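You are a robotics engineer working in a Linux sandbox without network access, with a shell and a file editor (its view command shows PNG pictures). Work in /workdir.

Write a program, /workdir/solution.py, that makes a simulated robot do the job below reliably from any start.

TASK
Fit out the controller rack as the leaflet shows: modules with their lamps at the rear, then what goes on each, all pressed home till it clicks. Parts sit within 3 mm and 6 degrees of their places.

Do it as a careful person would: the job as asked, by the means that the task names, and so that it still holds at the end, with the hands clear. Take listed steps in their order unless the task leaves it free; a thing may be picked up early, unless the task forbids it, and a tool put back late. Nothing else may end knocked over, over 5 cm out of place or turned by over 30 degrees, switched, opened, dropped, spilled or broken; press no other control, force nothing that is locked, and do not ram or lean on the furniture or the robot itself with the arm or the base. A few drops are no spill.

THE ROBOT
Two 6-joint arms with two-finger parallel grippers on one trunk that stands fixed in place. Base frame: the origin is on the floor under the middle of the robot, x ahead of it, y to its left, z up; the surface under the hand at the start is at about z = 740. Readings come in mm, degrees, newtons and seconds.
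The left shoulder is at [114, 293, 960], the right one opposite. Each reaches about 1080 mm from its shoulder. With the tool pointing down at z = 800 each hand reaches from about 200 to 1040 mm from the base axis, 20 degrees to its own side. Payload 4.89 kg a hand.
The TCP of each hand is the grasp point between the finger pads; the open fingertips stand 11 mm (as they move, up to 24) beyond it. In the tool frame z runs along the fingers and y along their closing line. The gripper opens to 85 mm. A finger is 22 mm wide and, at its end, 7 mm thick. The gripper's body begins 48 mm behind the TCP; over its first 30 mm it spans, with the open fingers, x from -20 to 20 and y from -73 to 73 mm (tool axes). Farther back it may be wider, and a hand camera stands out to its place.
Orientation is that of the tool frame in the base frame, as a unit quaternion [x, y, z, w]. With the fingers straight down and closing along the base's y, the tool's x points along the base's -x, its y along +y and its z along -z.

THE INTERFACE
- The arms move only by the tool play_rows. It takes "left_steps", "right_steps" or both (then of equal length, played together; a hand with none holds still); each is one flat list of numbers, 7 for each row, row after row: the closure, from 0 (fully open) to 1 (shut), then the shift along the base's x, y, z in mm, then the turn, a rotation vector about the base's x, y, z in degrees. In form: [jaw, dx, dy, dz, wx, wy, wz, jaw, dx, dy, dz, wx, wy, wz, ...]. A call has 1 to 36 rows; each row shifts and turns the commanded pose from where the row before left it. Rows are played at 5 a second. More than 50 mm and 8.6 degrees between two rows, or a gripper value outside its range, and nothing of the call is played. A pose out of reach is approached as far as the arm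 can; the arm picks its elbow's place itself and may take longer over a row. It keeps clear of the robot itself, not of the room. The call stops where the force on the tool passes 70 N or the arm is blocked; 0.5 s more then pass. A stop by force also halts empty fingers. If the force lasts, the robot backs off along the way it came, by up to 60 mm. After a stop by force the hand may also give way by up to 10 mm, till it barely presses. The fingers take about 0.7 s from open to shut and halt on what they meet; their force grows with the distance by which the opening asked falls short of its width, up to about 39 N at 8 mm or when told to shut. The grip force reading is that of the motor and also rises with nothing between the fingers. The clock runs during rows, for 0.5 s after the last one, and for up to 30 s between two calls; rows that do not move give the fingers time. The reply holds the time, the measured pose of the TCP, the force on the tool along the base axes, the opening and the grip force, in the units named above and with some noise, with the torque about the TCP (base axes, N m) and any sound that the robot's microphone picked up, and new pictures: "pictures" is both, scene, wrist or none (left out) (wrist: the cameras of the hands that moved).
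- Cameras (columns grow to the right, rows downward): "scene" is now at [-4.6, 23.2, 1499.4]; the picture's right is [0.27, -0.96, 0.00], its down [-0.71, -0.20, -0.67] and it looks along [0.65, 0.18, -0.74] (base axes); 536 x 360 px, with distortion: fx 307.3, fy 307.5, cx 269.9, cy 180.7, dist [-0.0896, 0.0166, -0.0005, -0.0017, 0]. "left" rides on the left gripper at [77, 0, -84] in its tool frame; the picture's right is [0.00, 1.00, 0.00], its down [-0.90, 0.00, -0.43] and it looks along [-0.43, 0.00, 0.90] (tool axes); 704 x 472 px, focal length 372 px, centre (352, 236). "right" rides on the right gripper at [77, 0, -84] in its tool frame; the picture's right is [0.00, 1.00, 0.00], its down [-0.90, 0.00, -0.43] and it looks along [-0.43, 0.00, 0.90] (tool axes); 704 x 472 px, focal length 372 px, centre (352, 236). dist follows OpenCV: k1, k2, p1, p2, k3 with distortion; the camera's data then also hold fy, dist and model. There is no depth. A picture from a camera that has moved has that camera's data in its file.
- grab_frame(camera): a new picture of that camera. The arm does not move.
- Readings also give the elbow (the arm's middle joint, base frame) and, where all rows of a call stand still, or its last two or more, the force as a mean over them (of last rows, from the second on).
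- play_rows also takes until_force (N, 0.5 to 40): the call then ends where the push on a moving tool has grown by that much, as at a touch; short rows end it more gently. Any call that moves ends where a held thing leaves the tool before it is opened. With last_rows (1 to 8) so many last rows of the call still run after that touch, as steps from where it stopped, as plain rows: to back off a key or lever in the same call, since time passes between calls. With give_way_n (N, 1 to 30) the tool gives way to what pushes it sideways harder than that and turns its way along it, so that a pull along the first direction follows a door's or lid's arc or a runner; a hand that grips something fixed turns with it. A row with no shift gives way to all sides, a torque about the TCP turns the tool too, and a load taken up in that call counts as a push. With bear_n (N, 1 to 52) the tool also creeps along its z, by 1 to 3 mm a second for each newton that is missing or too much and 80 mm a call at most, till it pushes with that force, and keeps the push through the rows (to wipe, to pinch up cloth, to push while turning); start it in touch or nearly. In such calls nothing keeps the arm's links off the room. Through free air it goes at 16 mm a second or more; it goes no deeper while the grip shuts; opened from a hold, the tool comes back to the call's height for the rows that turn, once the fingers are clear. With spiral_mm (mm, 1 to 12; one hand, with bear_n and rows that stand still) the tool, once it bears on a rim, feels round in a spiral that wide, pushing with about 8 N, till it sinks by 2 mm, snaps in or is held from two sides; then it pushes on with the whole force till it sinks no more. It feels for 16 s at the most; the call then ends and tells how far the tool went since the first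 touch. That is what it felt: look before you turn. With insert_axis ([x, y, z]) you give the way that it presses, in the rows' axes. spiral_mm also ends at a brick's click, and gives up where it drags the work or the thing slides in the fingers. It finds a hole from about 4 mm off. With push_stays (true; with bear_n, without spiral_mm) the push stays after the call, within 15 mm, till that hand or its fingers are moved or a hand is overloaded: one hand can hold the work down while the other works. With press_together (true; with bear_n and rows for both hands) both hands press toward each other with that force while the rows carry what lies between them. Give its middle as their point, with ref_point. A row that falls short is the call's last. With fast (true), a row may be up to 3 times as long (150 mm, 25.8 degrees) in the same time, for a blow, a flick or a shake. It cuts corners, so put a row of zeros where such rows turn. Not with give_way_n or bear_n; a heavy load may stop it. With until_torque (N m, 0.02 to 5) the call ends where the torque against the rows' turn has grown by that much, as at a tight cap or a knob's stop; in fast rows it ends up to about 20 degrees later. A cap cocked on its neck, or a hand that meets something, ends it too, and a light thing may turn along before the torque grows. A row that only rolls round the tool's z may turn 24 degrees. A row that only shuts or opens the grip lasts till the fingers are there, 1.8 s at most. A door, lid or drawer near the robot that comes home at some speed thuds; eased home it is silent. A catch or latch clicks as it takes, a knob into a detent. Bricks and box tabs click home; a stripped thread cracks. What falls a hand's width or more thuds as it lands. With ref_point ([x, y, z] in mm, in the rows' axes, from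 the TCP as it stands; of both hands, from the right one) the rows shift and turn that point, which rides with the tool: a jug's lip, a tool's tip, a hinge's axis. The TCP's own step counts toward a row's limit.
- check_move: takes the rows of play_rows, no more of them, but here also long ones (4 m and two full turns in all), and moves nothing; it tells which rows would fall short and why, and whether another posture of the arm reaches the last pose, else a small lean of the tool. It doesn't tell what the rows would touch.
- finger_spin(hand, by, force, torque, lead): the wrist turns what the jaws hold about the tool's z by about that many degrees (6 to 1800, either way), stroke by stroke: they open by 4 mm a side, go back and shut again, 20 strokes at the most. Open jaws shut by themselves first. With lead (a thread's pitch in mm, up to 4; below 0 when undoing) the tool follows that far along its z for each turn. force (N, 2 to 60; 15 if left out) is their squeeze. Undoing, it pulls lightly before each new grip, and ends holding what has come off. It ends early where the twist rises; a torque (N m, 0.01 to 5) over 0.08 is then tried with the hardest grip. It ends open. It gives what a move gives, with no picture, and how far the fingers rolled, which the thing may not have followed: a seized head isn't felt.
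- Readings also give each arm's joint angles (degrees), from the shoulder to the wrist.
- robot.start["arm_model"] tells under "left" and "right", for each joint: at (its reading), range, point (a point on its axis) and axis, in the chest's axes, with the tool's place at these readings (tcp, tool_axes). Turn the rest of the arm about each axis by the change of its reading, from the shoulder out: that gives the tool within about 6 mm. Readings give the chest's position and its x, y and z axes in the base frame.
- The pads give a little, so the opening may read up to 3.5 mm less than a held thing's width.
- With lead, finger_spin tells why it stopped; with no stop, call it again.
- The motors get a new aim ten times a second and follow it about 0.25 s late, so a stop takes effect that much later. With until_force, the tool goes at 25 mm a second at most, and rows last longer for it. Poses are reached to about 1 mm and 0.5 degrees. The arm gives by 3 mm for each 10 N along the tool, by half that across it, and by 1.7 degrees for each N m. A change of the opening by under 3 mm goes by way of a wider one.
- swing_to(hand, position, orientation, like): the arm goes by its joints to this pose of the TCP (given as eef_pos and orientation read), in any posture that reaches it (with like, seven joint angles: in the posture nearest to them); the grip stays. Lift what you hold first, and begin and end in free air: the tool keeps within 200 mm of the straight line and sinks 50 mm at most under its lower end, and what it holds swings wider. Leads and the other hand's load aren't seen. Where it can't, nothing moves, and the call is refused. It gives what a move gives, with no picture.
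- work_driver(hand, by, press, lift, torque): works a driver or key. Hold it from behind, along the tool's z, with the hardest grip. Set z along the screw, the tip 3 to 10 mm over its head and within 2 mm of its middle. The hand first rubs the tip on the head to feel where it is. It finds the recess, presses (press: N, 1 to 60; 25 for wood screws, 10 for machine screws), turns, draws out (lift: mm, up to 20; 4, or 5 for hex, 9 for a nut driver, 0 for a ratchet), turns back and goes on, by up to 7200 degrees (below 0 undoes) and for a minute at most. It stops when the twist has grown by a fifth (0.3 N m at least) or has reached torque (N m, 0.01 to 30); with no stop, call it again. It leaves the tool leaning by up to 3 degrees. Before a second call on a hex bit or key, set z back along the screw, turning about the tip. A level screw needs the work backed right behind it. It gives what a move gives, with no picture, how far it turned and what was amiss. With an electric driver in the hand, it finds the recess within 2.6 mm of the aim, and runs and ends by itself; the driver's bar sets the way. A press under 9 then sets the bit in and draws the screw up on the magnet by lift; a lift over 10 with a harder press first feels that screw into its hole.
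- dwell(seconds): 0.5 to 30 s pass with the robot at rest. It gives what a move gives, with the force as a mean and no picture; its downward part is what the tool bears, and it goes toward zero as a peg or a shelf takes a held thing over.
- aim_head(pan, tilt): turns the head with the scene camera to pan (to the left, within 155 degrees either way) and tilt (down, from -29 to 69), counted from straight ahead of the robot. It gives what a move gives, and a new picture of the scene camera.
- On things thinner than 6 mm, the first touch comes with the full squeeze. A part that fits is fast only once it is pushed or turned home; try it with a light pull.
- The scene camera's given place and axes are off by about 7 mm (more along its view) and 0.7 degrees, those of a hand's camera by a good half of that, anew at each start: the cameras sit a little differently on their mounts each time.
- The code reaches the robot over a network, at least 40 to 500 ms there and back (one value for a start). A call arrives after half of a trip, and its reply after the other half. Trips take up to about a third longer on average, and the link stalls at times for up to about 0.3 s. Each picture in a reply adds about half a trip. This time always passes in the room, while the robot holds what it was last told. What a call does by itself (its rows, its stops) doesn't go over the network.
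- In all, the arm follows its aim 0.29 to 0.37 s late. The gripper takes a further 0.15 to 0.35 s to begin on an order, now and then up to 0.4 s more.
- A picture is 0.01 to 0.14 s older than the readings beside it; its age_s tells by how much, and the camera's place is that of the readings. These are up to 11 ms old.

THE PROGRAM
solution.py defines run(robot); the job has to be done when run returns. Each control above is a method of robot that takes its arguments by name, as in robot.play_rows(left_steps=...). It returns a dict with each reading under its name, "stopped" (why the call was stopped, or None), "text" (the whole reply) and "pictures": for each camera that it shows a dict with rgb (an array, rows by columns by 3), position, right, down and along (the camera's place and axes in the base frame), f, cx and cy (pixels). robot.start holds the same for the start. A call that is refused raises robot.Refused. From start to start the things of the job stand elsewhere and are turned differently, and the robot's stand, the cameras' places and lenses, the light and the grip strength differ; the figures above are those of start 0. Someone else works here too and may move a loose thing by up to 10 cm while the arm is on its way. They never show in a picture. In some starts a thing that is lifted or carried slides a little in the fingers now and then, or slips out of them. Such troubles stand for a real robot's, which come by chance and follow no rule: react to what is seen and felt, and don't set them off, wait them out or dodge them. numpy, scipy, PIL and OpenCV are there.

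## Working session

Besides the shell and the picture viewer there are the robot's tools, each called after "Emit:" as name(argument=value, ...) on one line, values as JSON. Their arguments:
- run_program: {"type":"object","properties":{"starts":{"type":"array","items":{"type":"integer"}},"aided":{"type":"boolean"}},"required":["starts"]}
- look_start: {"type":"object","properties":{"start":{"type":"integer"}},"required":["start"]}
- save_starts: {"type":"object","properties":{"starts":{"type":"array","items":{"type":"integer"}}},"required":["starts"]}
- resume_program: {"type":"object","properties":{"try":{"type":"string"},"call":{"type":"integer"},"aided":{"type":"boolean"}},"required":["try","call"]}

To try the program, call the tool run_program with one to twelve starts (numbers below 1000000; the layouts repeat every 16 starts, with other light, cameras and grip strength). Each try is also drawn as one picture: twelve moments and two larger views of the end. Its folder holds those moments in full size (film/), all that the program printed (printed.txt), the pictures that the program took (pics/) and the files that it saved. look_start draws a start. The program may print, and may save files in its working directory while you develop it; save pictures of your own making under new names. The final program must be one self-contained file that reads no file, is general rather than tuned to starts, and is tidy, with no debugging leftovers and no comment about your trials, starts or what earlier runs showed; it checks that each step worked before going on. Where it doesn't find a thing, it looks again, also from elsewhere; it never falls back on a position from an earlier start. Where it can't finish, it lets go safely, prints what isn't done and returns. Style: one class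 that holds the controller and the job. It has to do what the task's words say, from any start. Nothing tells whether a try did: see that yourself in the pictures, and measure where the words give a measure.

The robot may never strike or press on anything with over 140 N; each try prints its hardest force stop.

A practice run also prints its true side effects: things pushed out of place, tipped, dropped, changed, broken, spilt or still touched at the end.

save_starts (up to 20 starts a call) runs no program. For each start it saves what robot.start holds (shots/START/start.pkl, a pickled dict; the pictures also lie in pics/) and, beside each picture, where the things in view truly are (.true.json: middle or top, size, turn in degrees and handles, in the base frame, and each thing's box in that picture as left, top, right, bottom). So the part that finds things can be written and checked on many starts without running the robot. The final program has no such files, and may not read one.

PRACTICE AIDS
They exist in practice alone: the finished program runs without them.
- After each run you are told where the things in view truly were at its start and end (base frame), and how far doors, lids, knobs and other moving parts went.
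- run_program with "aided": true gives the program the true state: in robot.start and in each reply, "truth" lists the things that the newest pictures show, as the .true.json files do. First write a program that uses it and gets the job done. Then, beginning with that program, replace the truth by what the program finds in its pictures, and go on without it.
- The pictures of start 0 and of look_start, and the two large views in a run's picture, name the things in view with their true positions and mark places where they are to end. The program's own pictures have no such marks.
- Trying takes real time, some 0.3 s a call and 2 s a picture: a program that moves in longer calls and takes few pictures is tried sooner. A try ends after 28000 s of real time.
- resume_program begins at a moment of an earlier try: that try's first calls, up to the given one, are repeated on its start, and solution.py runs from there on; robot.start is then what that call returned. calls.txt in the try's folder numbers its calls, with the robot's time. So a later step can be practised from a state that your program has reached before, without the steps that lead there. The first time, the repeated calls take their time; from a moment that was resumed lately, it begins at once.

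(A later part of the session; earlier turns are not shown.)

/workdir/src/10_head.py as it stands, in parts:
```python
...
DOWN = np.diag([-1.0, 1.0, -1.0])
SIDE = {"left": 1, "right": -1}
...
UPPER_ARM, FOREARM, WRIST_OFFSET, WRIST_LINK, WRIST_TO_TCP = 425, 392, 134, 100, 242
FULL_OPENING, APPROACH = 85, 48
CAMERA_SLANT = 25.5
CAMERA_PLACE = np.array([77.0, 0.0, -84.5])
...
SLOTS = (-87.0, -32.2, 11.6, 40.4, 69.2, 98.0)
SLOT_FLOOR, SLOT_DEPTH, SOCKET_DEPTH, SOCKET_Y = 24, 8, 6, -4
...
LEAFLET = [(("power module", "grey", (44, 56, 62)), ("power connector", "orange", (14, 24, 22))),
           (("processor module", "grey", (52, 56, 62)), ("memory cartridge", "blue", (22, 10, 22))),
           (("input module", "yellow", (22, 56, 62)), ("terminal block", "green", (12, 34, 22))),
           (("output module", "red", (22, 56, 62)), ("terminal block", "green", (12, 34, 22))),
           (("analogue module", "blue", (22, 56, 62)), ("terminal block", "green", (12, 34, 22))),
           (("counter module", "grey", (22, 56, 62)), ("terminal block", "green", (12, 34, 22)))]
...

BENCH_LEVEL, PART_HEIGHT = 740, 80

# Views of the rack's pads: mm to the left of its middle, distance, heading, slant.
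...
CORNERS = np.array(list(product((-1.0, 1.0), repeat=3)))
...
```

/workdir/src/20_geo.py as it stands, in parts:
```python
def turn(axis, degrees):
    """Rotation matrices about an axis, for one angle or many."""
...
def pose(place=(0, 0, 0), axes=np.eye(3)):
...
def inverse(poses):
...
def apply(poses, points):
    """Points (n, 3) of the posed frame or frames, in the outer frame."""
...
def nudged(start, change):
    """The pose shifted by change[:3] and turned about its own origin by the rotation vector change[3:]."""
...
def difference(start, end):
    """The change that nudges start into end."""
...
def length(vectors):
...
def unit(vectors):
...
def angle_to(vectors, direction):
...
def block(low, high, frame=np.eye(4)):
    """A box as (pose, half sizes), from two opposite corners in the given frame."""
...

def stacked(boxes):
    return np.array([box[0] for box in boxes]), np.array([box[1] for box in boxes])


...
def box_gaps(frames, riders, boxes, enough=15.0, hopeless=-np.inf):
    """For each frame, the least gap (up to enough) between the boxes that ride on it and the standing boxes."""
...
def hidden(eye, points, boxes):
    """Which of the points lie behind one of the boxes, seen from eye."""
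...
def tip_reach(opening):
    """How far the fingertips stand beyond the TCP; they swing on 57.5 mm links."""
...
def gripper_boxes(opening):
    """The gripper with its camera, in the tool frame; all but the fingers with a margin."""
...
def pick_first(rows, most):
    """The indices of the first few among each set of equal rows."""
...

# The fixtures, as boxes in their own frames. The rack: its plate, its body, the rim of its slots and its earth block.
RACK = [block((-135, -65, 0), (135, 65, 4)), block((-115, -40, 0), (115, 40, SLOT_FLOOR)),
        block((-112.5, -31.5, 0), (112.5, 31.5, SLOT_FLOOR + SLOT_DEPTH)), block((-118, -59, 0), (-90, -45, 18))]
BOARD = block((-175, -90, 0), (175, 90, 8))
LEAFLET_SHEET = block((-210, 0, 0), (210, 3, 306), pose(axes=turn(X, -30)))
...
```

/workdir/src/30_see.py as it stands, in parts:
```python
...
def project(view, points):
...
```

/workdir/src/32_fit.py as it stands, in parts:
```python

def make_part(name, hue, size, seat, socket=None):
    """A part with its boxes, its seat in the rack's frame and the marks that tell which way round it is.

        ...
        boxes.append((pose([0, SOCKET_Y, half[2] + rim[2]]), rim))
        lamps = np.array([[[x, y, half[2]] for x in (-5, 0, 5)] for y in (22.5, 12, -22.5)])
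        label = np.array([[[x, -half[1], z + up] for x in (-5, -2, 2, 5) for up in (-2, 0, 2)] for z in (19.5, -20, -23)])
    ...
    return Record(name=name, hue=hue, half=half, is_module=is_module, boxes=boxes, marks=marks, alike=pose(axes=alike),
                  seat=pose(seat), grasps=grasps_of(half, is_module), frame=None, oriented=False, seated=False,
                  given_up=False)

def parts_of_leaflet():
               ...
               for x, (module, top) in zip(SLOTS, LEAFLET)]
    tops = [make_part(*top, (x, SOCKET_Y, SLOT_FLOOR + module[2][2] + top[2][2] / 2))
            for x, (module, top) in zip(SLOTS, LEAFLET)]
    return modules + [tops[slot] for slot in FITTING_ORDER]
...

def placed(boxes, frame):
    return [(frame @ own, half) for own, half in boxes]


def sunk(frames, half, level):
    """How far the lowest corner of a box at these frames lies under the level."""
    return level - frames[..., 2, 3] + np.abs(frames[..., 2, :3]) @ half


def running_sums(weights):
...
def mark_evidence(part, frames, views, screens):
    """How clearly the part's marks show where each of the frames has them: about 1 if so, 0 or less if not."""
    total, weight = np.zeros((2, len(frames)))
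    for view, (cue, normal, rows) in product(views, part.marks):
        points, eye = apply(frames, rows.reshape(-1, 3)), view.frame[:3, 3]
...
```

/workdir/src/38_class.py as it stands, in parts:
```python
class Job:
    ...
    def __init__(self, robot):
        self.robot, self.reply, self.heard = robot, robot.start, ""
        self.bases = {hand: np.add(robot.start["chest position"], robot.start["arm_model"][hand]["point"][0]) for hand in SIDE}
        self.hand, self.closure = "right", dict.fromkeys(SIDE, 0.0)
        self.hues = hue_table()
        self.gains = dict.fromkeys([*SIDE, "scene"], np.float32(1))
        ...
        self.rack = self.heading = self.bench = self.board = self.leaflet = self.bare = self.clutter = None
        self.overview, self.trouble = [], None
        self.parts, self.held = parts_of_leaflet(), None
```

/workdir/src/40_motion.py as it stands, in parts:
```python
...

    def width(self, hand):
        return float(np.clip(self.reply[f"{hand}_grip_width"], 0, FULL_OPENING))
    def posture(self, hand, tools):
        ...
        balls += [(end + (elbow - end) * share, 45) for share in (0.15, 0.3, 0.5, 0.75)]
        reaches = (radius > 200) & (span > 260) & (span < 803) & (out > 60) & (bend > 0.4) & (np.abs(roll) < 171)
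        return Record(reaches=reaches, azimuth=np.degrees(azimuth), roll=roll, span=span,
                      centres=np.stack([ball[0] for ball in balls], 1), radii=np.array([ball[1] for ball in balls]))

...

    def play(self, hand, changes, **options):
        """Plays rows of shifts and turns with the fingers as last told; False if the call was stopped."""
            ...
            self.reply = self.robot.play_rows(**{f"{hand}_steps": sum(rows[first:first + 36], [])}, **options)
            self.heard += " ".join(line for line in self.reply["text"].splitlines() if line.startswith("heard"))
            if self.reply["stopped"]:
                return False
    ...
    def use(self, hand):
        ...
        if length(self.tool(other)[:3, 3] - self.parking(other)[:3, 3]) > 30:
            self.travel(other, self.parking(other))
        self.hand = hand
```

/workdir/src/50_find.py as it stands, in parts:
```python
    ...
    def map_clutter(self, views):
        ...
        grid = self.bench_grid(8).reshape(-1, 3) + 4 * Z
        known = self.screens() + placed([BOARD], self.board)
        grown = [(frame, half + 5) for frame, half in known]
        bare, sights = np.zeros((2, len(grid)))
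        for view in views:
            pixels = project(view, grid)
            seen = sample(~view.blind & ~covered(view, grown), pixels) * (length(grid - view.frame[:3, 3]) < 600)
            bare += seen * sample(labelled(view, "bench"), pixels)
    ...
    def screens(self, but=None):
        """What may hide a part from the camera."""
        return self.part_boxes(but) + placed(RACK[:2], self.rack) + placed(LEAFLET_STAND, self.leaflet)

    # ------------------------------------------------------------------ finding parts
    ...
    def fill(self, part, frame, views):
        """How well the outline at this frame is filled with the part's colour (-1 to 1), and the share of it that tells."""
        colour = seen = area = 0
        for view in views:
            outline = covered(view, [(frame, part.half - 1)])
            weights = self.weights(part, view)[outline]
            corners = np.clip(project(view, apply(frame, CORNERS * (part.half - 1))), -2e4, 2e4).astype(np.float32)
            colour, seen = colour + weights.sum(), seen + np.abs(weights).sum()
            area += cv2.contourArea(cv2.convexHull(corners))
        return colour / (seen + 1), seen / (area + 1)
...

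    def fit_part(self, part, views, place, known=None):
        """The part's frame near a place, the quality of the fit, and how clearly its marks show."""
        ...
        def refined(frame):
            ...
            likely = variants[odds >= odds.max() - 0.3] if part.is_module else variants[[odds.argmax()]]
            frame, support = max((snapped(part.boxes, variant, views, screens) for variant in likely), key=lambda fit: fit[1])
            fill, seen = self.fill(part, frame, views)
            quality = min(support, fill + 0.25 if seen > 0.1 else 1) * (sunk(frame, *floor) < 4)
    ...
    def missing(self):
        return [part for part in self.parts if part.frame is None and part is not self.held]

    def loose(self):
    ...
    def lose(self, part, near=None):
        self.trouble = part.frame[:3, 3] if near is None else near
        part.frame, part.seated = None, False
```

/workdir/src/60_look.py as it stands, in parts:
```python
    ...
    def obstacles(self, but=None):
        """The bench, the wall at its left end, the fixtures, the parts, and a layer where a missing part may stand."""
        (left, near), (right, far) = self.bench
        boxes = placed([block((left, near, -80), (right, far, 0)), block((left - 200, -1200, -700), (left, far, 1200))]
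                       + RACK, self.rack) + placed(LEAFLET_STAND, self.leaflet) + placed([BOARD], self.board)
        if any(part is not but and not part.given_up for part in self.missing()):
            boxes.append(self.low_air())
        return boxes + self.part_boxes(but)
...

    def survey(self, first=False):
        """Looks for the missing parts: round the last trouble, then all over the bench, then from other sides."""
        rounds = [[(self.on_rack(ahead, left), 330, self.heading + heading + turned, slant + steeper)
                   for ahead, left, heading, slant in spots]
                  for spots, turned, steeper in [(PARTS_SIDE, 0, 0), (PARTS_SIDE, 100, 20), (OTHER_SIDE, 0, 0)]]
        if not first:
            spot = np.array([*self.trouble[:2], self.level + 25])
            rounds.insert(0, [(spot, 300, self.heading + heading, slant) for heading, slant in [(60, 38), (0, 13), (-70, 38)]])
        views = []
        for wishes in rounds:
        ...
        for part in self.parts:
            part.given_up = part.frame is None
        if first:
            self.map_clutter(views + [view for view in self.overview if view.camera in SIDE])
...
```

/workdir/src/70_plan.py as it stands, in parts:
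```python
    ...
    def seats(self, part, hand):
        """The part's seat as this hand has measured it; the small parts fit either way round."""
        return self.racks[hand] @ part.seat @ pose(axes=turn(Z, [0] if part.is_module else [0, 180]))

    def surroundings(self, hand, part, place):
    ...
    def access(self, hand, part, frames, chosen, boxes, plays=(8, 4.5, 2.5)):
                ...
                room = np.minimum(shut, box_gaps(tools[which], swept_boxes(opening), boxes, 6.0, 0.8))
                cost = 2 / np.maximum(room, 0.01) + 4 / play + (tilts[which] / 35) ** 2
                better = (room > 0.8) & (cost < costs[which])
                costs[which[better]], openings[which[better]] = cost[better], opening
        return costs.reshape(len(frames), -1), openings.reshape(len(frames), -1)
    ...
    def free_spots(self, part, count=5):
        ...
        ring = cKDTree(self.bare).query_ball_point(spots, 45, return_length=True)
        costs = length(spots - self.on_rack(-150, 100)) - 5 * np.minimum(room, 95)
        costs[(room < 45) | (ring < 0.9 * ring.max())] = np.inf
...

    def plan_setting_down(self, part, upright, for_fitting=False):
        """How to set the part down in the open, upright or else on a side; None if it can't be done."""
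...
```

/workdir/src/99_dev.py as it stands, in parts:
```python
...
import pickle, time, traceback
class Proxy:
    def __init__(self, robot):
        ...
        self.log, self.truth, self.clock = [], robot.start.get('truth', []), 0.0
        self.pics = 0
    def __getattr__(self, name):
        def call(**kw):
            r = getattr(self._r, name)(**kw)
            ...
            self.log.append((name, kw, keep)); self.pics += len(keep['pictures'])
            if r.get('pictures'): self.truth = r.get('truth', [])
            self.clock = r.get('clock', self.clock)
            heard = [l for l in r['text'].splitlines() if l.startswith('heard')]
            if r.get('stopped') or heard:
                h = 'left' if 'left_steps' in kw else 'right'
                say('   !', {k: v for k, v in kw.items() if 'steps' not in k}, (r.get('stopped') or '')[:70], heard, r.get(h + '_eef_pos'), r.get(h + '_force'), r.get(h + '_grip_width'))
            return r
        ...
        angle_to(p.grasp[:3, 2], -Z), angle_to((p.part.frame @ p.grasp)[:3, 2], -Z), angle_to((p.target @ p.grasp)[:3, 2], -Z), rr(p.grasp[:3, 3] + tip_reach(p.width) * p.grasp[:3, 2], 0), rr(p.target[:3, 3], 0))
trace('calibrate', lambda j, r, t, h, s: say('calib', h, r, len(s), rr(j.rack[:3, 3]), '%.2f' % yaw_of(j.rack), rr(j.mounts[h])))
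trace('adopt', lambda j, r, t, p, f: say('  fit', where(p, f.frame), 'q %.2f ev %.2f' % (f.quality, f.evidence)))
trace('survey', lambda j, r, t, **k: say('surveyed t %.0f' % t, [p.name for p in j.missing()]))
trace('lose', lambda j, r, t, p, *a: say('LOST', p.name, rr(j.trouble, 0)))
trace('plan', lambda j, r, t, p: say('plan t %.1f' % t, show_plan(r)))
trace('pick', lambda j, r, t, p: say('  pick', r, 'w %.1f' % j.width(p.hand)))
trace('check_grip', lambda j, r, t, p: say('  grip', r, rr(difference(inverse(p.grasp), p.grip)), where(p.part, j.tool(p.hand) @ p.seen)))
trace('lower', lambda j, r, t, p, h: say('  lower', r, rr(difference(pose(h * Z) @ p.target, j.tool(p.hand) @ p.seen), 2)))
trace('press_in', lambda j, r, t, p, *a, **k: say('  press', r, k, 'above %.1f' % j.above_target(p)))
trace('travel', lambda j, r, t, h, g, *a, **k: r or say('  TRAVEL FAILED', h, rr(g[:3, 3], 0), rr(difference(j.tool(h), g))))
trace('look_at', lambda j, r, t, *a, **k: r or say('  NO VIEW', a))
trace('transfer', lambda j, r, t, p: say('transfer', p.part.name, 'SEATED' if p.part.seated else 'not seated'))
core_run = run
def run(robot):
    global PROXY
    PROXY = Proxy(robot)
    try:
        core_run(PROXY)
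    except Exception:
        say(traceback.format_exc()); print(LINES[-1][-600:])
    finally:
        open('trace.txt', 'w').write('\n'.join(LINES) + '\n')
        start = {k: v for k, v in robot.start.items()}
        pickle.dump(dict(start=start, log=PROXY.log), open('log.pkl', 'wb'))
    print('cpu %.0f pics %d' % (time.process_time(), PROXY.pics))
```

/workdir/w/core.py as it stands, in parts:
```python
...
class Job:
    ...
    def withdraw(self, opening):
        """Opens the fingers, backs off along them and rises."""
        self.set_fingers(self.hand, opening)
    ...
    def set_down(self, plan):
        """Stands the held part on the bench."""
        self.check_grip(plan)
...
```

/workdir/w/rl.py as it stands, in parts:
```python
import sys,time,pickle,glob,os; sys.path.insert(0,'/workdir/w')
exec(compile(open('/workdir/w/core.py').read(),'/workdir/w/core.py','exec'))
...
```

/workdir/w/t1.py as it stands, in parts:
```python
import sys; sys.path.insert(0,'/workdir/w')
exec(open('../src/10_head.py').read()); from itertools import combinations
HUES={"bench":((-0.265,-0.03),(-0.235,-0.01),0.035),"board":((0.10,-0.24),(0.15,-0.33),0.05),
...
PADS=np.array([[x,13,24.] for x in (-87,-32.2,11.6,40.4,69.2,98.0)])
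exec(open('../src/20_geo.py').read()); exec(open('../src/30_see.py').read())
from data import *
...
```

```bash
cd /workdir && python - <<'EOF'
import sys; sys.path.insert(0,'w')
from sub import sub
sub('10_head.py',
("BENCH_LEVEL, PART_HEIGHT = 740, 80\n","BENCH_LEVEL, BOARD_HEIGHT, PART_HEIGHT = 740, 8, 80\nLAMP_Y, MOST_TRIES = 22.5, 12\n"),
("FULL_OPENING, APPROACH = 85, 48\n","FULL_OPENING, APPROACH, GIVE_PER_NEWTON = 85, 48, 0.55\n"))
sub('20_geo.py',
("BOARD = block((-175, -90, 0), (175, 90, 8))","BOARD = block((-175, -90, 0), (175, 90, BOARD_HEIGHT))"),
("def stacked(boxes):",'''def placed(boxes, frame):
    return [(frame @ own, half) for own, half in boxes]


def grown(boxes, margin):
    return [(frame, half + margin) for frame, half in boxes]


def stacked(boxes):'''),
("# The fixtures, as boxes",'''# The ways that a box can rest: upright, on each of its four sides, upside down.
STANCES = np.array([np.eye(3), turn(X, 90), turn(X, -90), turn(Y, 90), turn(Y, -90), turn(X, 180)])

# The fixtures, as boxes'''))
sub('32_fit.py',
('''def placed(boxes, frame):
    return [(frame @ own, half) for own, half in boxes]


''',''),
("def make_part(name, hue, size, seat, socket=None):","def make_part(name, hue, size, seat, socket=None, module=None):"),
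("for y in (22.5, 12, -22.5)])","for y in (LAMP_Y, 12, -LAMP_Y)])"),
('''                  seat=pose(seat), grasps=grasps_of(half, is_module), frame=None, oriented=False, seated=False,
                  given_up=False)''',
'''                  seat=pose(seat), depth=SLOT_DEPTH if is_module else SOCKET_DEPTH, module=module,
                  grasps=grasps_of(half, is_module), frame=None, oriented=False, held=False, given_up=False,
                  seated=False, clicked=False, offset=np.zeros(3), tries=0, presses=0, bias=np.zeros((3, 3)))'''),
('''    tops = [make_part(*top, (x, SOCKET_Y, SLOT_FLOOR + module[2][2] + top[2][2] / 2))
            for x, (module, top) in zip(SLOTS, LEAFLET)]''',
'''    tops = [make_part(*top, module.seat[:3, 3] + (0, SOCKET_Y, module.half[2] + top[2][2] / 2), module=module)
            for module, (_, top) in zip(modules, LEAFLET)]'''),
("    total, weight = np.zeros((2, len(frames)))\n","    (total, weight), screens = np.zeros((2, len(frames))), grown(screens, 2)\n"),
)
open('src/32_fit.py','a').write('''

def face_points(boxes, eye, step):
    """Points on the faces of the boxes that show from eye, and a little beyond their edges."""
    points = []
    for (own, half), axis, side in product(boxes, range(3), (-1, 1)):
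        spans = [[side * size] if index == axis else np.arange(-size - 1.2, size + 1.2, step)
                 for index, size in enumerate(half)]
        face = apply(own, np.stack(np.meshgrid(*spans), -1).reshape(-1, 3))
        points.append(face[unit(eye - face) @ own[:3, axis] * side > 0.1])
    points = np.concatenate(points)
    return points[~hidden(eye, points + 0.5 * unit(eye - points), boxes)]


def slid(part, grip, before, after):
    """The part's frame in the tool's, from how it has moved between two views of the hand's camera, and the match.

    A part may slide between the pads and turn about their axis; mostly it slides the way that its weight pulls.
    """
    eye = inverse(before.tool @ grip) @ before.frame
    points = face_points(part.boxes, eye[:3, 3], 1.1 if part.is_module else 0.6)
    points = points[sample(~before.blind, project(before, apply(before.tool @ grip, points))) > 0.99]
    pull = unit(-(before.tool[2, :3] + after.tool[2, :3]) * (1, 0, 1))

    def steps_in(view):
        return np.dstack([np.sqrt(length(np.gradient(view.keen, axis=axis)) + 1) for axis in (0, 1)])

    def pattern(view, steps, frames):
        values = sample(steps, project(view, apply(view.tool @ frames, points))).reshape(len(frames), -1)
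        return unit(values - values.mean(1, keepdims=True))

    def match(frames):
        return pattern(after, now, frames) @ then

    def score(frames):
        change = difference(grip, frames)
        down = np.maximum(change[:, :3] @ pull, 0)
        odd = length(change[:, :3] - np.outer(down, pull)) / 1.5 + length(change[:, 3:]) / 3
        return match(frames) - 0.02 * odd - 0.001 * down

    now, then = steps_in(after), pattern(before, steps_in(before), grip[None])[0]
    ways = np.concatenate([np.outer(np.arange(-8, 17, 0.8), pull), np.outer(np.arange(-6, 7), np.cross(Y, pull))])
    starts = pose(ways) @ grip
    best = climb(score, starts[np.argsort(-score(starts))[:3]], (1.5, 0, 1.5, 0, 3, 0), 12)[0]
    return best, match(best[None])[0]
''')
sub('38_class.py',
('''self.overview, self.trouble = [], None
        self.parts, self.held = parts_of_leaflet(), None''','''self.overview, self.trouble, self.carrying = [], None, None
        self.parts, self.random = parts_of_leaflet(), np.random.default_rng(0)'''),
("self.robot, self.reply, self.heard = robot, robot.start, \"\"","self.robot, self.reply, self.clicks = robot, robot.start, 0"),
('''        self.bases = {hand: np.add(robot.start["chest position"], robot.start["arm_model"][hand]["point"][0]) for hand in SIDE}
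''','''        self.bases = {hand: np.add(robot.start["chest position"], robot.start["arm_model"][hand]["point"][0])
                      for hand in SIDE}
'''))
sub('40_motion.py',
("    def width(self, hand):",'''    def force(self):
        return np.array(self.reply[f"{self.hand}_force"])

    def width(self, hand):'''),
('''        reaches = (radius > 200) & (span > 260) & (span < 803) & (out > 60) & (bend > 0.4) & (np.abs(roll) < 171)
''','''        reaches = (radius > 200) & (span > 260) & (span < 803) & (out > 60) & (bend > 0.4) & (np.abs(roll) < 171)
        reaches &= (-side * np.degrees(azimuth) < 50) & (length(middle[:, :2]) > 255) & (length(wrist[:, :2]) > 255)
'''),
('''            self.heard += " ".join(line for line in self.reply["text"].splitlines() if line.startswith("heard"))
''','''            self.listen()
'''),
("    def play(self, hand, changes, **options):",'''    def listen(self):
        """Counts the clicks. After a pop, no part that was pressed home can be trusted to be so."""
        heard = " ".join(line for line in self.reply["text"].splitlines() if line.startswith("heard"))
        self.clicks += "snap" in heard or "click" in heard
        if "pop" in heard:
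            for part in self.parts:
                part.clicked = False

    def play(self, hand, changes, **options):'''),
('''            self.travel(other, self.parking(other))
        self.hand = hand
''','''            self.travel(other, self.parking(other))
        self.hand, self.rack = hand, self.racks.get(hand, self.rack)
        self.level = self.rack[2, 3]
'''))
sub('50_find.py',
('''        known = self.screens() + placed([BOARD], self.board)
        grown = [(frame, half + 5) for frame, half in known]
''','''        known = grown(self.screens(), 5)
'''),("~covered(view, grown)","~covered(view, known)"),
('''        return self.part_boxes(but) + placed(RACK[:2], self.rack) + placed(LEAFLET_STAND, self.leaflet)
''','''        fixtures = placed(RACK[:2], self.rack) + placed(LEAFLET_STAND, self.leaflet)
        return self.part_boxes(but) + fixtures + placed([BOARD], pose(-0.7 * Z) @ self.board)
'''),
('''        colour = seen = area = 0
        for view in views:
            outline = covered(view, [(frame, part.half - 1)])
''','''        colour = seen = area = 0
        board = placed([BOARD], self.board)
        for view in views:
            outline = covered(view, [(frame, part.half - 1)])
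            if hidden(view.frame[:3, 3], apply(frame, CORNERS * (part.half - 2)), board).any():
                outline &= ~covered(view, board, 1)
'''),
("    def fit_part(self, part, views, place, known=None):",'''    def rested(self, part, frame, views, give):
        """Fits a part that lies flat on the bench or the board within about give mm; None if it doesn't lie so."""
        upward = np.abs(frame[2, :3]) > np.cos(np.radians(4))
        up = frame[:3, :3] @ (upward * np.sign(frame[2, :3]))
        for height in self.level + part.half @ upward + np.array([0, BOARD_HEIGHT]):
            if upward.any() and abs(height - frame[2, 3]) < 2.5:
                flat = nudged(frame, [0, 0, height - frame[2, 3], *unit(np.cross(up, Z)) * angle_to(up, Z)])
                freedom = np.concatenate([~upward, upward]) * give
                return snapped(part.boxes, flat, views, self.screens(part), freedom)
        return None

    def fit_part(self, part, views, place, known=None):'''),
('''            frame, support = max((snapped(part.boxes, variant, views, screens) for variant in likely), key=lambda fit: fit[1])
''','''            fit = max((snapped(part.boxes, variant, views, screens) for variant in likely), key=lambda fit: fit[1])
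            frame, support = self.rested(part, fit[0], views, 3) or fit
'''),
("if part.frame is None and part is not self.held]","if part.frame is None and not part.held]"),
('''        part.frame, part.seated = None, False''','''        part.frame, part.seated, part.clicked, part.held = None, False, False, False'''))
sub('60_look.py',
('''        (left, near), (right, far) = self.bench
        boxes = placed([block((left, near, -80), (right, far, 0)), block((left - 200, -1200, -700), (left, far, 1200))]
                       + RACK, self.rack) + placed(LEAFLET_STAND, self.leaflet) + placed([BOARD], self.board)
''','''        (left, near), (right, far) = self.bench
        wall = block((left - 200, -1200, -700), (left + (20 if self.clutter is None else 0), far, 1200))
        boxes = placed([block((left, near, -80), (right, far, 0)), wall] + RACK, self.rack)
        boxes += placed(LEAFLET_STAND, self.leaflet) + placed([BOARD], self.board)
'''),
('''    def survey(self, first=False):''','''    def survey(self, twist=0):'''),
('''        rounds = [[(self.on_rack(ahead, left), 330, self.heading + heading + turned, slant + steeper)''',
'''        first = self.clutter is None
        rounds = [[(self.on_rack(ahead, left), 330, self.heading + heading + turned + twist, slant + steeper)'''),
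('''        if not first:
            spot = np.array([*self.trouble[:2], self.level + 25])
            rounds.insert(0, [(spot, 300, self.heading + heading, slant) for heading, slant in [(60, 38), (0, 13), (-70, 38)]])
''','''        if self.trouble is not None:
            spot = np.array([*self.trouble[:2], self.level + 25])
            rounds.insert(0, [(spot, 300, self.heading + heading + twist, slant)
                              for heading, slant in [(60, 38), (0, 13), (-70, 38)]])
'''),
("            part.given_up = part.frame is None\n","            part.given_up = part.frame is None and not part.held\n"))
open('src/60_look.py','a').write('''
    def lamp_offset(self, module, views):
        """How far a seated module's lamps are from their place, in the rack's axes; None if they don't show."""
        spots = [[x, LAMP_Y + y, module.half[2]] for y in (0, -4.5, 4.5) for x in (-5, 0, 5)]

        def score(frames):
            cues = [sample(view.cues["lamp"], project(view, apply(self.rack @ frames, spots))) for view in views]
            return np.min([cue[:, :3].mean(1) - cue[:, 3:].mean(1) for cue in cues], 0) + \\
                np.mean([cue[:, :3].min(1) for cue in cues], 0)

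        starts = pose(list(product(range(-12, 13), range(-8, 9), range(-1, 10)))) @ module.seat
        best = climb(score, starts[np.argsort(-score(starts))[:4]], (0.6, 0.6, 1, 0, 0, 0), 8)[0]
        return best[:3, 3] - module.seat[:3, 3] if score(best[None])[0] > 0.6 else None

    def top_offset(self, part, views):
        """How far what is seated on a module is from its place, in the rack's axes; None if it doesn't show."""
        screens = self.screens(part)
        starts = self.rack @ pose(part.module.offset + np.outer((0, 3, 6), Z)) @ part.seat
        frame, support = max((snapped(part.boxes, start, views, screens, (1, 1, 3, 3, 3, 2)) for start in starts),
                             key=lambda fit: fit[1])
        there = support > 0.45 and self.fill(part, frame, views)[0] > 0.25
        return (inverse(self.rack) @ frame - part.seat)[:3, 3] if there else None

    def inspect(self):
        """Measures how the parts in the rack sit; those that show in neither of two pairs of views count as lost."""
        unseen = [part for part in self.parts if part.seated]
        for heading, left in [(0, 70), (40, 50)]:
            views = self.views_of([(self.on_rack(15, side * left, 90), 235, self.heading + heading, 13)
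                                   for side in (-1, 1)], hands=[self.hand])
            for part in unseen if len(views) == 2 else []:
                offset = self.lamp_offset(part, views) if part.is_module else self.top_offset(part, views)
                if offset is not None:
                    part.offset, part.frame = offset, self.rack @ pose(offset) @ part.seat
                    unseen = [other for other in unseen if other is not part]
            if not unseen:
                break
        for part in unseen:
            self.lose(part)
''')
sub('70_plan.py',
('''        return self.racks[hand] @ part.seat @ pose(axes=turn(Z, [0] if part.is_module else [0, 180]))
''','''        if part.is_module:
            return self.racks[hand] @ part.seat[None]
        return self.racks[hand] @ pose(part.module.offset * (1, 1, 0)) @ part.seat @ pose(axes=turn(Z, [0, 180]))
'''),
('''                cost = 2 / np.maximum(room, 0.01) + 4 / play + (tilts[which] / 35) ** 2
''','''                cost = 2 / np.maximum(room, 0.01) + 4 / play + (tilts[which] / 35) ** 2
                cost += (tools[which, :3, :3] * part.bias).sum((1, 2))
'''),
("costs = length(spots - self.on_rack(-150, 100)) - 5 * np.minimum(room, 95)",
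 "costs = length(spots - self.on_rack(-130, 100) - 150 * part.bias[0]) - 5 * np.minimum(room, 95)"))
s=open('src/70_plan.py').read()
s=s[:s.index("    def plan_setting_down(")]+'''    def plan_setting_down(self, part, frame, stances, leads_on=None, spots=4):
        """How to take the part from this frame to the open bench, to rest in one of the stances; None if no way does.

        leads_on tells whether there is a plan for going on from a frame.
        """
        chosen, picks = np.arange(len(part.grasps.tools)), {}
        for hand in self.racks:
            costs, openings = self.access(hand, part, frame[None], chosen, self.surroundings(hand, part, frame[:3, 3]))
            order = np.argsort(costs[0] + part.grasps.costs)
            few = order[pick_first(np.round(part.grasps.tools[order, :3, :3].reshape(-1, 9), 2) + 0.0, 8)]
            picks[hand] = few, (costs[:, few], openings[:, few])
        for spot in self.free_spots(part, spots):
            plans = []
            for hand, stance, yaws in product(self.racks, stances, np.arange(0, 360, 30).reshape(6, 2)):
                height = np.abs(stance[2]) @ part.half + SOCKET_DEPTH * (part.is_module and stance[2, 2] < -0.5)
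                plans.append(self.best_move(hand, part, *picks[hand], pose(spot + height * Z, turn(Z, yaws) @ stance)))
            for plan in sorted(plans, key=lambda plan: plan.cost)[:8]:
                if np.isfinite(plan.cost) and (leads_on is None or leads_on(plan.target)):
                    return plan
        return None

    def plan_for(self, part):
        """The first of up to three moves that end in the part's seat; failing that, a move into the open."""
        def fitting(frame):
            return self.plan_fitting(part, frame)

        def standing_up(frame, spots=2):
            return self.plan_setting_down(part, frame, STANCES[:1], fitting, spots)

        as_it_is = STANCES[[np.argmax(STANCES[:, 2] @ part.frame[2, :3])]]
        if not part.oriented and (part.is_module or part.tries < 3):
            return self.plan_setting_down(part, part.frame, as_it_is)
        plan = fitting(part.frame)
        if plan is None or plan.cost > 8:
            plan = standing_up(part.frame, 4) or plan
        if plan is None and part.frame[2, 2] < 0.8:
            flat = STANCES[1:5][np.abs(STANCES[1:5, 2]) @ part.half < part.half.min() + 5]
            plan = self.plan_setting_down(part, part.frame, flat, standing_up, 2)
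        return plan

    def plan(self, part):
        """The next move toward seating a part: its own, or that of a neighbour which is in the way; None if stuck."""
        def gap(other, places):
            return box_gaps(places, part.boxes, placed(other.boxes, other.frame), 70.0).min()

        chute = self.rack @ part.seat @ pose(np.outer([0, 30, 60], Z))
        others = [other for other in self.loose() if other is not part]
        in_the_way = [other for other in others if gap(other, chute) < 3]
        if not in_the_way:
            plan = self.plan_for(part)
            if plan is not None:
                return plan
            places = np.array([part.frame, chute[0]])
            in_the_way = sorted([other for other in others if gap(other, places) < 70], key=lambda at: gap(at, places))
            in_the_way.append(part)
        for other, stances in product(in_the_way, (STANCES[:1], STANCES[1:])):
            plan = self.plan_setting_down(other, other.frame, stances)
            if plan is not None:
                return plan
        return None
'''
open('src/70_plan.py','w').write(s)
EOF
cat > src/80_act.py <<'EOF'

    # ------------------------------------------------------------------ handling

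    def holds(self, plan):
        return -4.5 < self.width(plan.hand) - plan.width < 2.5

    def shift(self, *changes):
        """Plays plain shifts with the hand in use."""
        return self.play(self.hand, [[*change, 0, 0, 0] for change in changes])

    def lift(self, height):
        return self.move(self.hand, [pose(height * Z) @ self.tool(self.hand)])

    def touch_down(self, distance, step):
        """Sinks till the tool meets something."""
        self.play(self.hand, [[0, 0, -step, 0, 0, 0]] * int(distance / step + 1), until_force=3)

    def ease(self):
        """Takes the push off the tool."""
        self.shift(max(self.force()[2] - 2, 0) * GIVE_PER_NEWTON * Z)

    def line_up(self, goal):
        """Comes down on the goal from straight above and makes up for the arm's slack; False if it was stopped."""
        over = pose(max(self.tool(self.hand)[2, 3] - goal[2, 3], 0) * Z) @ goal
        arrived = self.move(self.hand, [over]) and self.move(self.hand, [goal], until_force=6)
        for _ in range(3):
            miss = difference(self.tool(self.hand), goal)
            if arrived and (length(miss[:2]) > 0.4 or length(miss[3:]) > 0.5):
                arrived = self.play(self.hand, [miss])
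        return arrived

    def withdraw(self, opening):
        """Opens the fingers, backs off along them and rises."""
        self.set_fingers(self.hand, opening)
        self.move(self.hand, [self.tool(self.hand) @ pose(-APPROACH * Z)])
        self.rise()

    def confirm(self, part, view):
        """Checks in a close view that the part is still where it was measured, and refines that."""
        if not self.review([view]):
            return False
        frame, support = self.rested(part, part.frame, [view], 1.0) or \
            snapped(part.boxes, part.frame, [view], self.screens(part), (0.3,) * 6)
        moved = difference(part.frame, frame)
        part.frame = nudged(part.frame, moved * (0.6, 0.6, 1, 1, 1, 0.6))
        return support > 0.45 and length(moved[:2]) < 3

    def pick(self, plan):
        """Takes hold of the part; False, with the hand empty and clear, if that fails."""
        hand, part = plan.hand, plan.part
        self.use(hand)
        self.set_fingers(hand, plan.opening)
        if not self.travel(hand, part.frame @ plan.grasp @ pose(-APPROACH * Z)):
            return False
        view = self.picture()
        if not self.confirm(part, view):
            return False
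        tool = self.tool(hand) @ inverse(view.tool) @ part.frame @ plan.grasp
        self.move(hand, [tool @ pose(-APPROACH * Z), tool], until_force=7)
        if length(difference(self.tool(hand), tool)[:3]) < 3:
            self.set_fingers(hand, 0)
            if self.holds(plan):
                plan.origin, plan.view, aimed = part.frame, self.picture(), inverse(plan.grasp)
                miss = difference(aimed, inverse(plan.view.tool) @ part.frame)
                plan.grip = plan.first_grip = nudged(aimed, miss * (1, 0, 1, 0, 1, 0))
                part.frame, part.held, self.carrying = None, True, plan
                return True
        self.withdraw(plan.opening)
        self.lose(part)
        return False

    def check_grip(self, plan):
        """Measures how the part sits in the fingers now; False if that can't be made out."""
        view = self.picture()
        grip, match = slid(plan.part, plan.first_grip, plan.view, view)
        if match > 0.4:
            plan.grip = grip
        plan.seen = inverse(self.tool(plan.hand)) @ view.tool @ plan.grip
        return match > 0.4 and self.holds(plan)

    def bring(self, plan, height):
        """Carries the part, with room for it to slide, till it hangs this high over its target."""
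        load = placed(plan.part.boxes, plan.grip) + placed(plan.part.boxes, pose(8 * Z) @ plan.grip)
        return self.travel(plan.hand, pose(height * Z) @ plan.target @ inverse(plan.grip), load) and self.holds(plan)

    def above_target(self, plan):
        return (self.tool(plan.hand) @ plan.seen)[2, 3] - plan.target[2, 3]

    def insert(self, plan):
        """Feels the held part into its seat with a light push, trying to each side if need be, and presses it home."""
        depth, aim = plan.part.depth, np.zeros(3)
        sides, lead = [2 * side * axis for axis in self.rack[:3, :2].T for side in (-1, 1)], np.zeros(3)
        for _ in range(7):
            if not self.check_grip(plan):
                return False
            if self.line_up(pose(aim + (depth + 2) * Z) @ plan.target @ inverse(plan.seen)):
                self.shift(*[(depth / 2 - 2 - self.above_target(plan)) / 4 * Z] * 4)
                if self.above_target(plan) < depth - 2.2 and self.holds(plan):
                    self.press(plan)
                    return self.holds(plan)
                lead += self.force()
                self.ease()
                if not sides:
                    break
                aim = sides.pop(np.argmax(np.array(sides) @ lead))
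            if not self.holds(plan):
                return False
            self.lift(5)
        return False

    def press(self, plan):
        """Presses the held part till it clicks or the fingers slip on it, giving way to what pushes it sideways."""
        clicks = self.clicks
        for _ in range(12):
            force = self.force()
            if self.clicks > clicks or force[2] > 30 or self.above_target(plan) < -1.5 or not self.holds(plan):
                break
            self.shift([*np.clip(force[:2] / 6, -0.8, 0.8) * (np.abs(force[:2]) > 2), -2.2])
        plan.part.clicked = self.clicks > clicks

    def set_down(self, plan):
        """Stands the held part on the bench."""
        if self.check_grip(plan) and self.line_up(pose(2 * Z) @ plan.target @ inverse(plan.seen)):
            self.touch_down(6, 1)
        return self.holds(plan) and self.above_target(plan) < 2.5

    def put_away(self, plan):
        """Stands a part that couldn't be delivered on a free spot or where it came from, and lets go."""
        part, frame = plan.part, self.tool(plan.hand) @ plan.grip
        height = np.abs(frame[2, :3]) @ part.half
        for plan.target in [pose(spot + height * Z, frame[:3, :3]) for spot in self.free_spots(part)] + [plan.origin]:
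            if not self.holds(plan) or self.bring(plan, 20):
                break
        if self.holds(plan):
            self.touch_down(120, 2.5)
            self.withdraw(min(plan.width + 12, FULL_OPENING))
        self.carrying = None
        self.lose(part, self.tool(plan.hand)[:3, 3])
        self.rise()

    def transfer(self, plan):
        """Takes a part to the plan's target; False if it didn't get there."""
        part = plan.part
        if not self.pick(plan):
            return False
        hover = 2 * part.half[2] + part.depth + 10 if plan.home else 22
        if not (self.lift(22) and self.bring(plan, hover) and (self.insert if plan.home else self.set_down)(plan)):
            self.put_away(plan)
            return False
        self.ease()
        part.frame, part.seated, part.held, part.presses, self.carrying = plan.target, plan.home, False, 0, None
        self.withdraw(plan.release)
        return True

    def press_on(self, part):
        """Presses on a seated part with the shut fingertips, drawing it upright; False if they can't get at it."""
        crown = part.seat[:3, 3] + ((0, SOCKET_Y, SOCKET_DEPTH) if part.is_module else 0) + part.half[2] * Z
        lengthwise = part.boxes[-1][1][0] > part.boxes[-1][1][1]
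        yaws = np.array([0, 180, 90, 270]) + 90 * (lengthwise == part.is_module)
        for hand, yaw in product(sorted(self.racks, key=lambda hand: hand != self.hand), yaws):
            goal = self.racks[hand] @ pose(crown + (tip_reach(0) + 3) * Z, turn(Z, yaw) @ DOWN)
            start = pose(self.rack[:3, :3] @ part.offset) @ goal
            tools = pose(np.outer((0, 25), Z)) @ start
            if self.gaps(hand, tools, gripper_boxes(0), self.obstacles() + self.parked_arm(hand)).min() > 1:
                break
        else:
            return False
        self.use(hand)
        self.set_fingers(hand, 0)
        if not (self.travel(hand, tools[1]) and self.line_up(start)):
            self.lift(25)
            return False
        for _ in range(20):
            push, miss = self.force()[2], difference(self.tool(hand), goal)
            if push > 22 + 6 * part.presses or miss[2] > 7:
                break
            leaning = push > 4 and length(miss[:2]) > 1
            self.shift([*np.clip(miss[:2], -1.5, 1.5) * (push > 4), -0.7 if leaning else -2.5])
        self.ease()
        self.lift(30)
        return push > 20

    # ------------------------------------------------------------------ the job

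    def sits_well(self, part):
        height = part.offset[2] - (0 if part.is_module else part.module.offset[2])
        return part.clicked and height < 1.8 and length(part.offset[:2]) < 2

    def secure(self):
        """Checks all that is in the rack, and presses again on whatever hasn't clicked, stands proud or leans."""
        while True:
            self.inspect()
            stacks = [[part for part in self.parts if part.seated and (part is module or part.module is module)]
                      for module in self.parts if module.is_module and module.seated]
            amiss = [stack for stack in stacks if stack[-1].presses < 3 and not all(map(self.sits_well, stack))]
            if not amiss or any(not part.given_up for part in self.missing()):
                return
            for stack in amiss:
                stack[-1].presses += 1
                if self.press_on(stack[-1]):
                    for part in stack:
                        part.clicked = True

    def lies_in_seat(self, part):
        misses = difference(part.frame, self.seats(part, self.hand))
        return part.oriented and any(length(miss[:2]) < 4 and -miss[2] < part.depth - 1.5 and length(miss[3:]) < 10
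                                     for miss in misses)

    def advance(self, part):
        """Makes one move toward seating a part; False if it came to nothing."""
        part.given_up = False
        if any(not other.given_up for other in self.missing()):
            self.survey(twist=35 * (part.tries - 1))
        if part.frame is None:
            part.tries += 3
            return False
        if not self.examine(part):
            return False
        if self.lies_in_seat(part):
            part.seated, part.presses = True, 0
        else:
            plan = self.plan(part)
            if plan is not None and plan.part is not part:
                plan = self.plan(part) if self.examine(plan.part) else None
            if plan is None or not self.transfer(plan):
                return False
        if part.seated:
            self.secure()
        return True

    def next_part(self):
        due = [part for part in self.parts if not part.seated and (part.is_module or part.module.seated)]
        return next((part for part in due if part.tries < MOST_TRIES), None)

    def work(self):
        if not self.find_rack() or not any([self.calibrate_hand("right"), self.calibrate_hand("left")]):
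            return
        self.survey()
        while (part := self.next_part()) is not None:
            part.tries += 1
            if not self.advance(part) and part.tries > 1:
                part.bias = self.random.normal(0, 0.4, (3, 3))

    def finish(self):
        """Lets go of whatever is still held, takes the hands clear and tells what isn't done."""
        if self.carrying is not None:
            self.put_away(self.carrying)
        if self.bench is not None:
            self.rise()
            self.travel(self.hand, self.parking(self.hand))
        for part in self.parts:
            if not (part.seated and self.sits_well(part)):
                print(f"Not done: the {part.name} is not home in its place.")


def run(robot):
    job = Job(robot)
    try:
        job.work()
    except robot.Refused as refusal:
        print(f"The robot refused a move: {refusal}")
    finally:
        job.finish()
EOF
python - <<'EOF'
import sys; sys.path.insert(0,'/workdir/w')
from sub import sub
sub('80_act.py',("                plan.grip = plan.first_grip = nudged(","                plan.grip = plan.seen = plan.first_grip = nudged("))
s=open('/workdir/src/99_dev.py').read()
s=s[:s.index("trace('calibrate'")]+'''trace('calibrate', lambda j, r, t, h, s: say('calib', h, r, len(s), rr(j.rack[:3, 3]), '%.2f' % yaw_of(j.rack), rr(j.mounts[h])))
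trace('adopt', lambda j, r, t, p, f: say('  fit', where(p, f.frame), 'q %.2f ev %.2f' % (f.quality, f.evidence)))
trace('survey', lambda j, r, t, **k: say('surveyed t %.0f' % t, [p.name for p in j.missing()]))
trace('lose', lambda j, r, t, p, *a: say('LOST', p.name, rr(j.trouble, 0)))
trace('plan', lambda j, r, t, p: say('plan t %.1f' % t, show_plan(r)))
trace('confirm', lambda j, r, t, p, v: say('  confirm', r, where(p, p.frame), 'sup %.2f' % LAST['snapped'][1]))
trace('pick', lambda j, r, t, p: say('  pick', r, 'w %.1f' % j.width(p.hand), 'gf', j.reply[p.hand + '_grasp_force'], r and (rr(difference(inverse(p.grasp), p.grip)), where(p.part, p.view.tool @ p.grip))))
trace('check_grip', lambda j, r, t, p: say('  grip', r, 't %.1f match %.2f' % (t, LAST['slid'][1]), rr(difference(p.first_grip, p.grip)[[0, 2, 4]]), where(p.part, j.tool(p.hand) @ p.seen)))
trace('line_up', lambda j, r, t, g: say('  line', r, rr(difference(g, j.tool(j.hand)), 1)))
trace('shift', lambda j, r, t, *c: say('    shift', rr(np.sum(c, 0)), 'F', rr(j.force()), 'at', rr((j.tool(j.hand) @ j.carrying.seen - j.carrying.target)[:3, 3] if j.carrying else j.tool(j.hand)[:3, 3])))
trace('press', lambda j, r, t, p: say('  press', p.part.clicked, 'above %.1f' % j.above_target(p)))
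trace('press_on', lambda j, r, t, p: say('PRESS_ON', p.name, r))
def show_rack(j):
    out = []
    for p in j.parts:
        if p.seated:
            T = [t for t in PROXY.truth if t['name'] == p.name]; c = (j.rack @ p.seat)[:3, 3] + 3 * Z * p.is_module
            t = min(T, key=lambda t: length(c - t['centre'])) if T else None
            out.append('%s%s%s' % (p.name[:3], rr(p.offset), '' if t is None else '/%.1f,%.1f,%d,%d' % (RACK0[1] - p.seat[0, 3] - t['centre'][1], t['centre'][0] - RACK0[0] - p.seat[1, 3], t['centre'][2] - (798 if p.is_module else 837), t['tilt'])))
    return ' '.join(out).replace(', ', ',')
trace('inspect', lambda j, r, t: say('  rack t %.1f' % t, show_rack(j)))
trace('travel', lambda j, r, t, h, g, *a, **k: r or say('  TRAVEL FAILED', h, rr(g[:3, 3], 0), rr(difference(j.tool(h), g))))
trace('look_at', lambda j, r, t, *a, **k: r or say('  NO VIEW', rr(a[0], 0), rr(a[1:], 0)))
trace('transfer', lambda j, r, t, p: say('transfer', p.part.name, r, 'SEATED' if p.part.seated else ''))
LAST = {}
def keep(name):
    inner = globals()[name]
    def outer(*a, **k):
        LAST[name] = inner(*a, **k); return LAST[name]
    globals()[name] = outer
keep('slid'); keep('snapped')
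def capped(j, inner=Job.next_part):
    return inner(j) if PROXY.clock < CAP else say('CAPPED')
Job.next_part = capped
CAP = 1500
core_run = run
def run(robot):
    global PROXY
    PROXY = Proxy(robot)
    try:
        core_run(PROXY)
    except Exception:
        say(traceback.format_exc()); print(LINES[-1][-600:])
    finally:
        open('trace.txt', 'w').write('\\n'.join(LINES) + '\\n')
        start = {k: v for k, v in robot.start.items()}
        pickle.dump(dict(start=start, log=PROXY.log), open('log.pkl', 'wb'))
    print('cpu %.0f pics %d' % (time.process_time(), PROXY.pics))
'''
s=s.replace("        self.pics = 0\n","        self.pics = 0\n        RACK0[:] = ([t['centre'] for t in self.truth if t['name'] == 'controller rack'] + [[0, 0, 0]])[0]\n").replace("class Proxy:","RACK0 = [0, 0, 0]\nclass Proxy:")
s=s.replace("            if r.get('pictures'): self.truth = r.get('truth', [])\n","            if r.get('pictures'):\n                self.truth = r.get('truth', [])\n                RACK0[:] = ([t['centre'] for t in self.truth if t['name'] == 'controller rack'] + [RACK0])[0]\n")
s=s.replace("(r.get('stopped') or '')[:70]","(r.get('stopped') or '').split(': ')[-1][:40]")
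open('/workdir/src/99_dev.py','w').write(s)
EOF
./build.sh; ls /tmp/state*.pkl | wc -l; cat w/t5.py
```

```text
1661 solution.py
16
from off import *
ad=Job.adopt
def adopt(j,p,f): p.fit=f; return ad(j,p,f)
Job.adopt=adopt
for s in map(int,sys.argv[1:]):
    L,j,V,st=setup(s); T={t['name']:t for t in L['truth']}; lf=T['controller leaflet']
    vs=[v for v in V if v.tag in('survey',)]
    j.map_bench([v for v in V if v.tag!='cart']+[j.view_of('scene',st['pictures']['scene'])])
    t=time.time(); j.detect(vs); out=[]; qs=[]; t=time.time()-t
    j.map_clutter([v for v in V if v.tag!='cart'])
    for p in j.parts:
        if p.frame is None: out.append(p.name+' MISSING %.2f'%p.fit.quality); continue
        d,dy,tl,tt=compare(p,L['truth']); f=p.fit; qs.append((f.quality,length(d)))
        if length(d)>2 or (abs(dy)>3 and tt<40) or abs(tl-tt)>3 or f.quality<0.7:
            out.append('%s d%s yaw%.1f tilt %.0f/%d q %.2f ev %.2f'%(p.name,d.round(1),dy,tl,tt,f.quality,f.evidence))
    p=j.parts[10]; c=''
    if p.frame is not None:
        cv=[v for v in V if v.tag=='cart']; j.adopt(p,j.fit_part(p,cv,p.frame[:3,3],p.frame))
        c='cart q %.2f tilt %s ev %s'%(p.fit.quality,np.round(compare(p,L['truth'])[2:]),[np.round(mark_evidence(p,p.frame[None],[v],j.screens(p))[0],2).item() for v in cv])
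    pickle.dump(dict(frames=[p.frame for p in j.parts],**{k:getattr(j,k) for k in 'rack racks level bench board leaflet bare clutter'.split()}),open(f'/tmp/state{s}.pkl','wb'))
    print(s,'t %.1f'%t,np.median(qs,0).round(2),'leaf',(apply(j.leaflet,[[0,96,0]])[0,:2]-lf['centre'][:2]).round(1),'%.1f'%wrapped(yaw(j.leaflet)-lf['yaw']),c,*['\n    '+o for o in out],flush=True)
```

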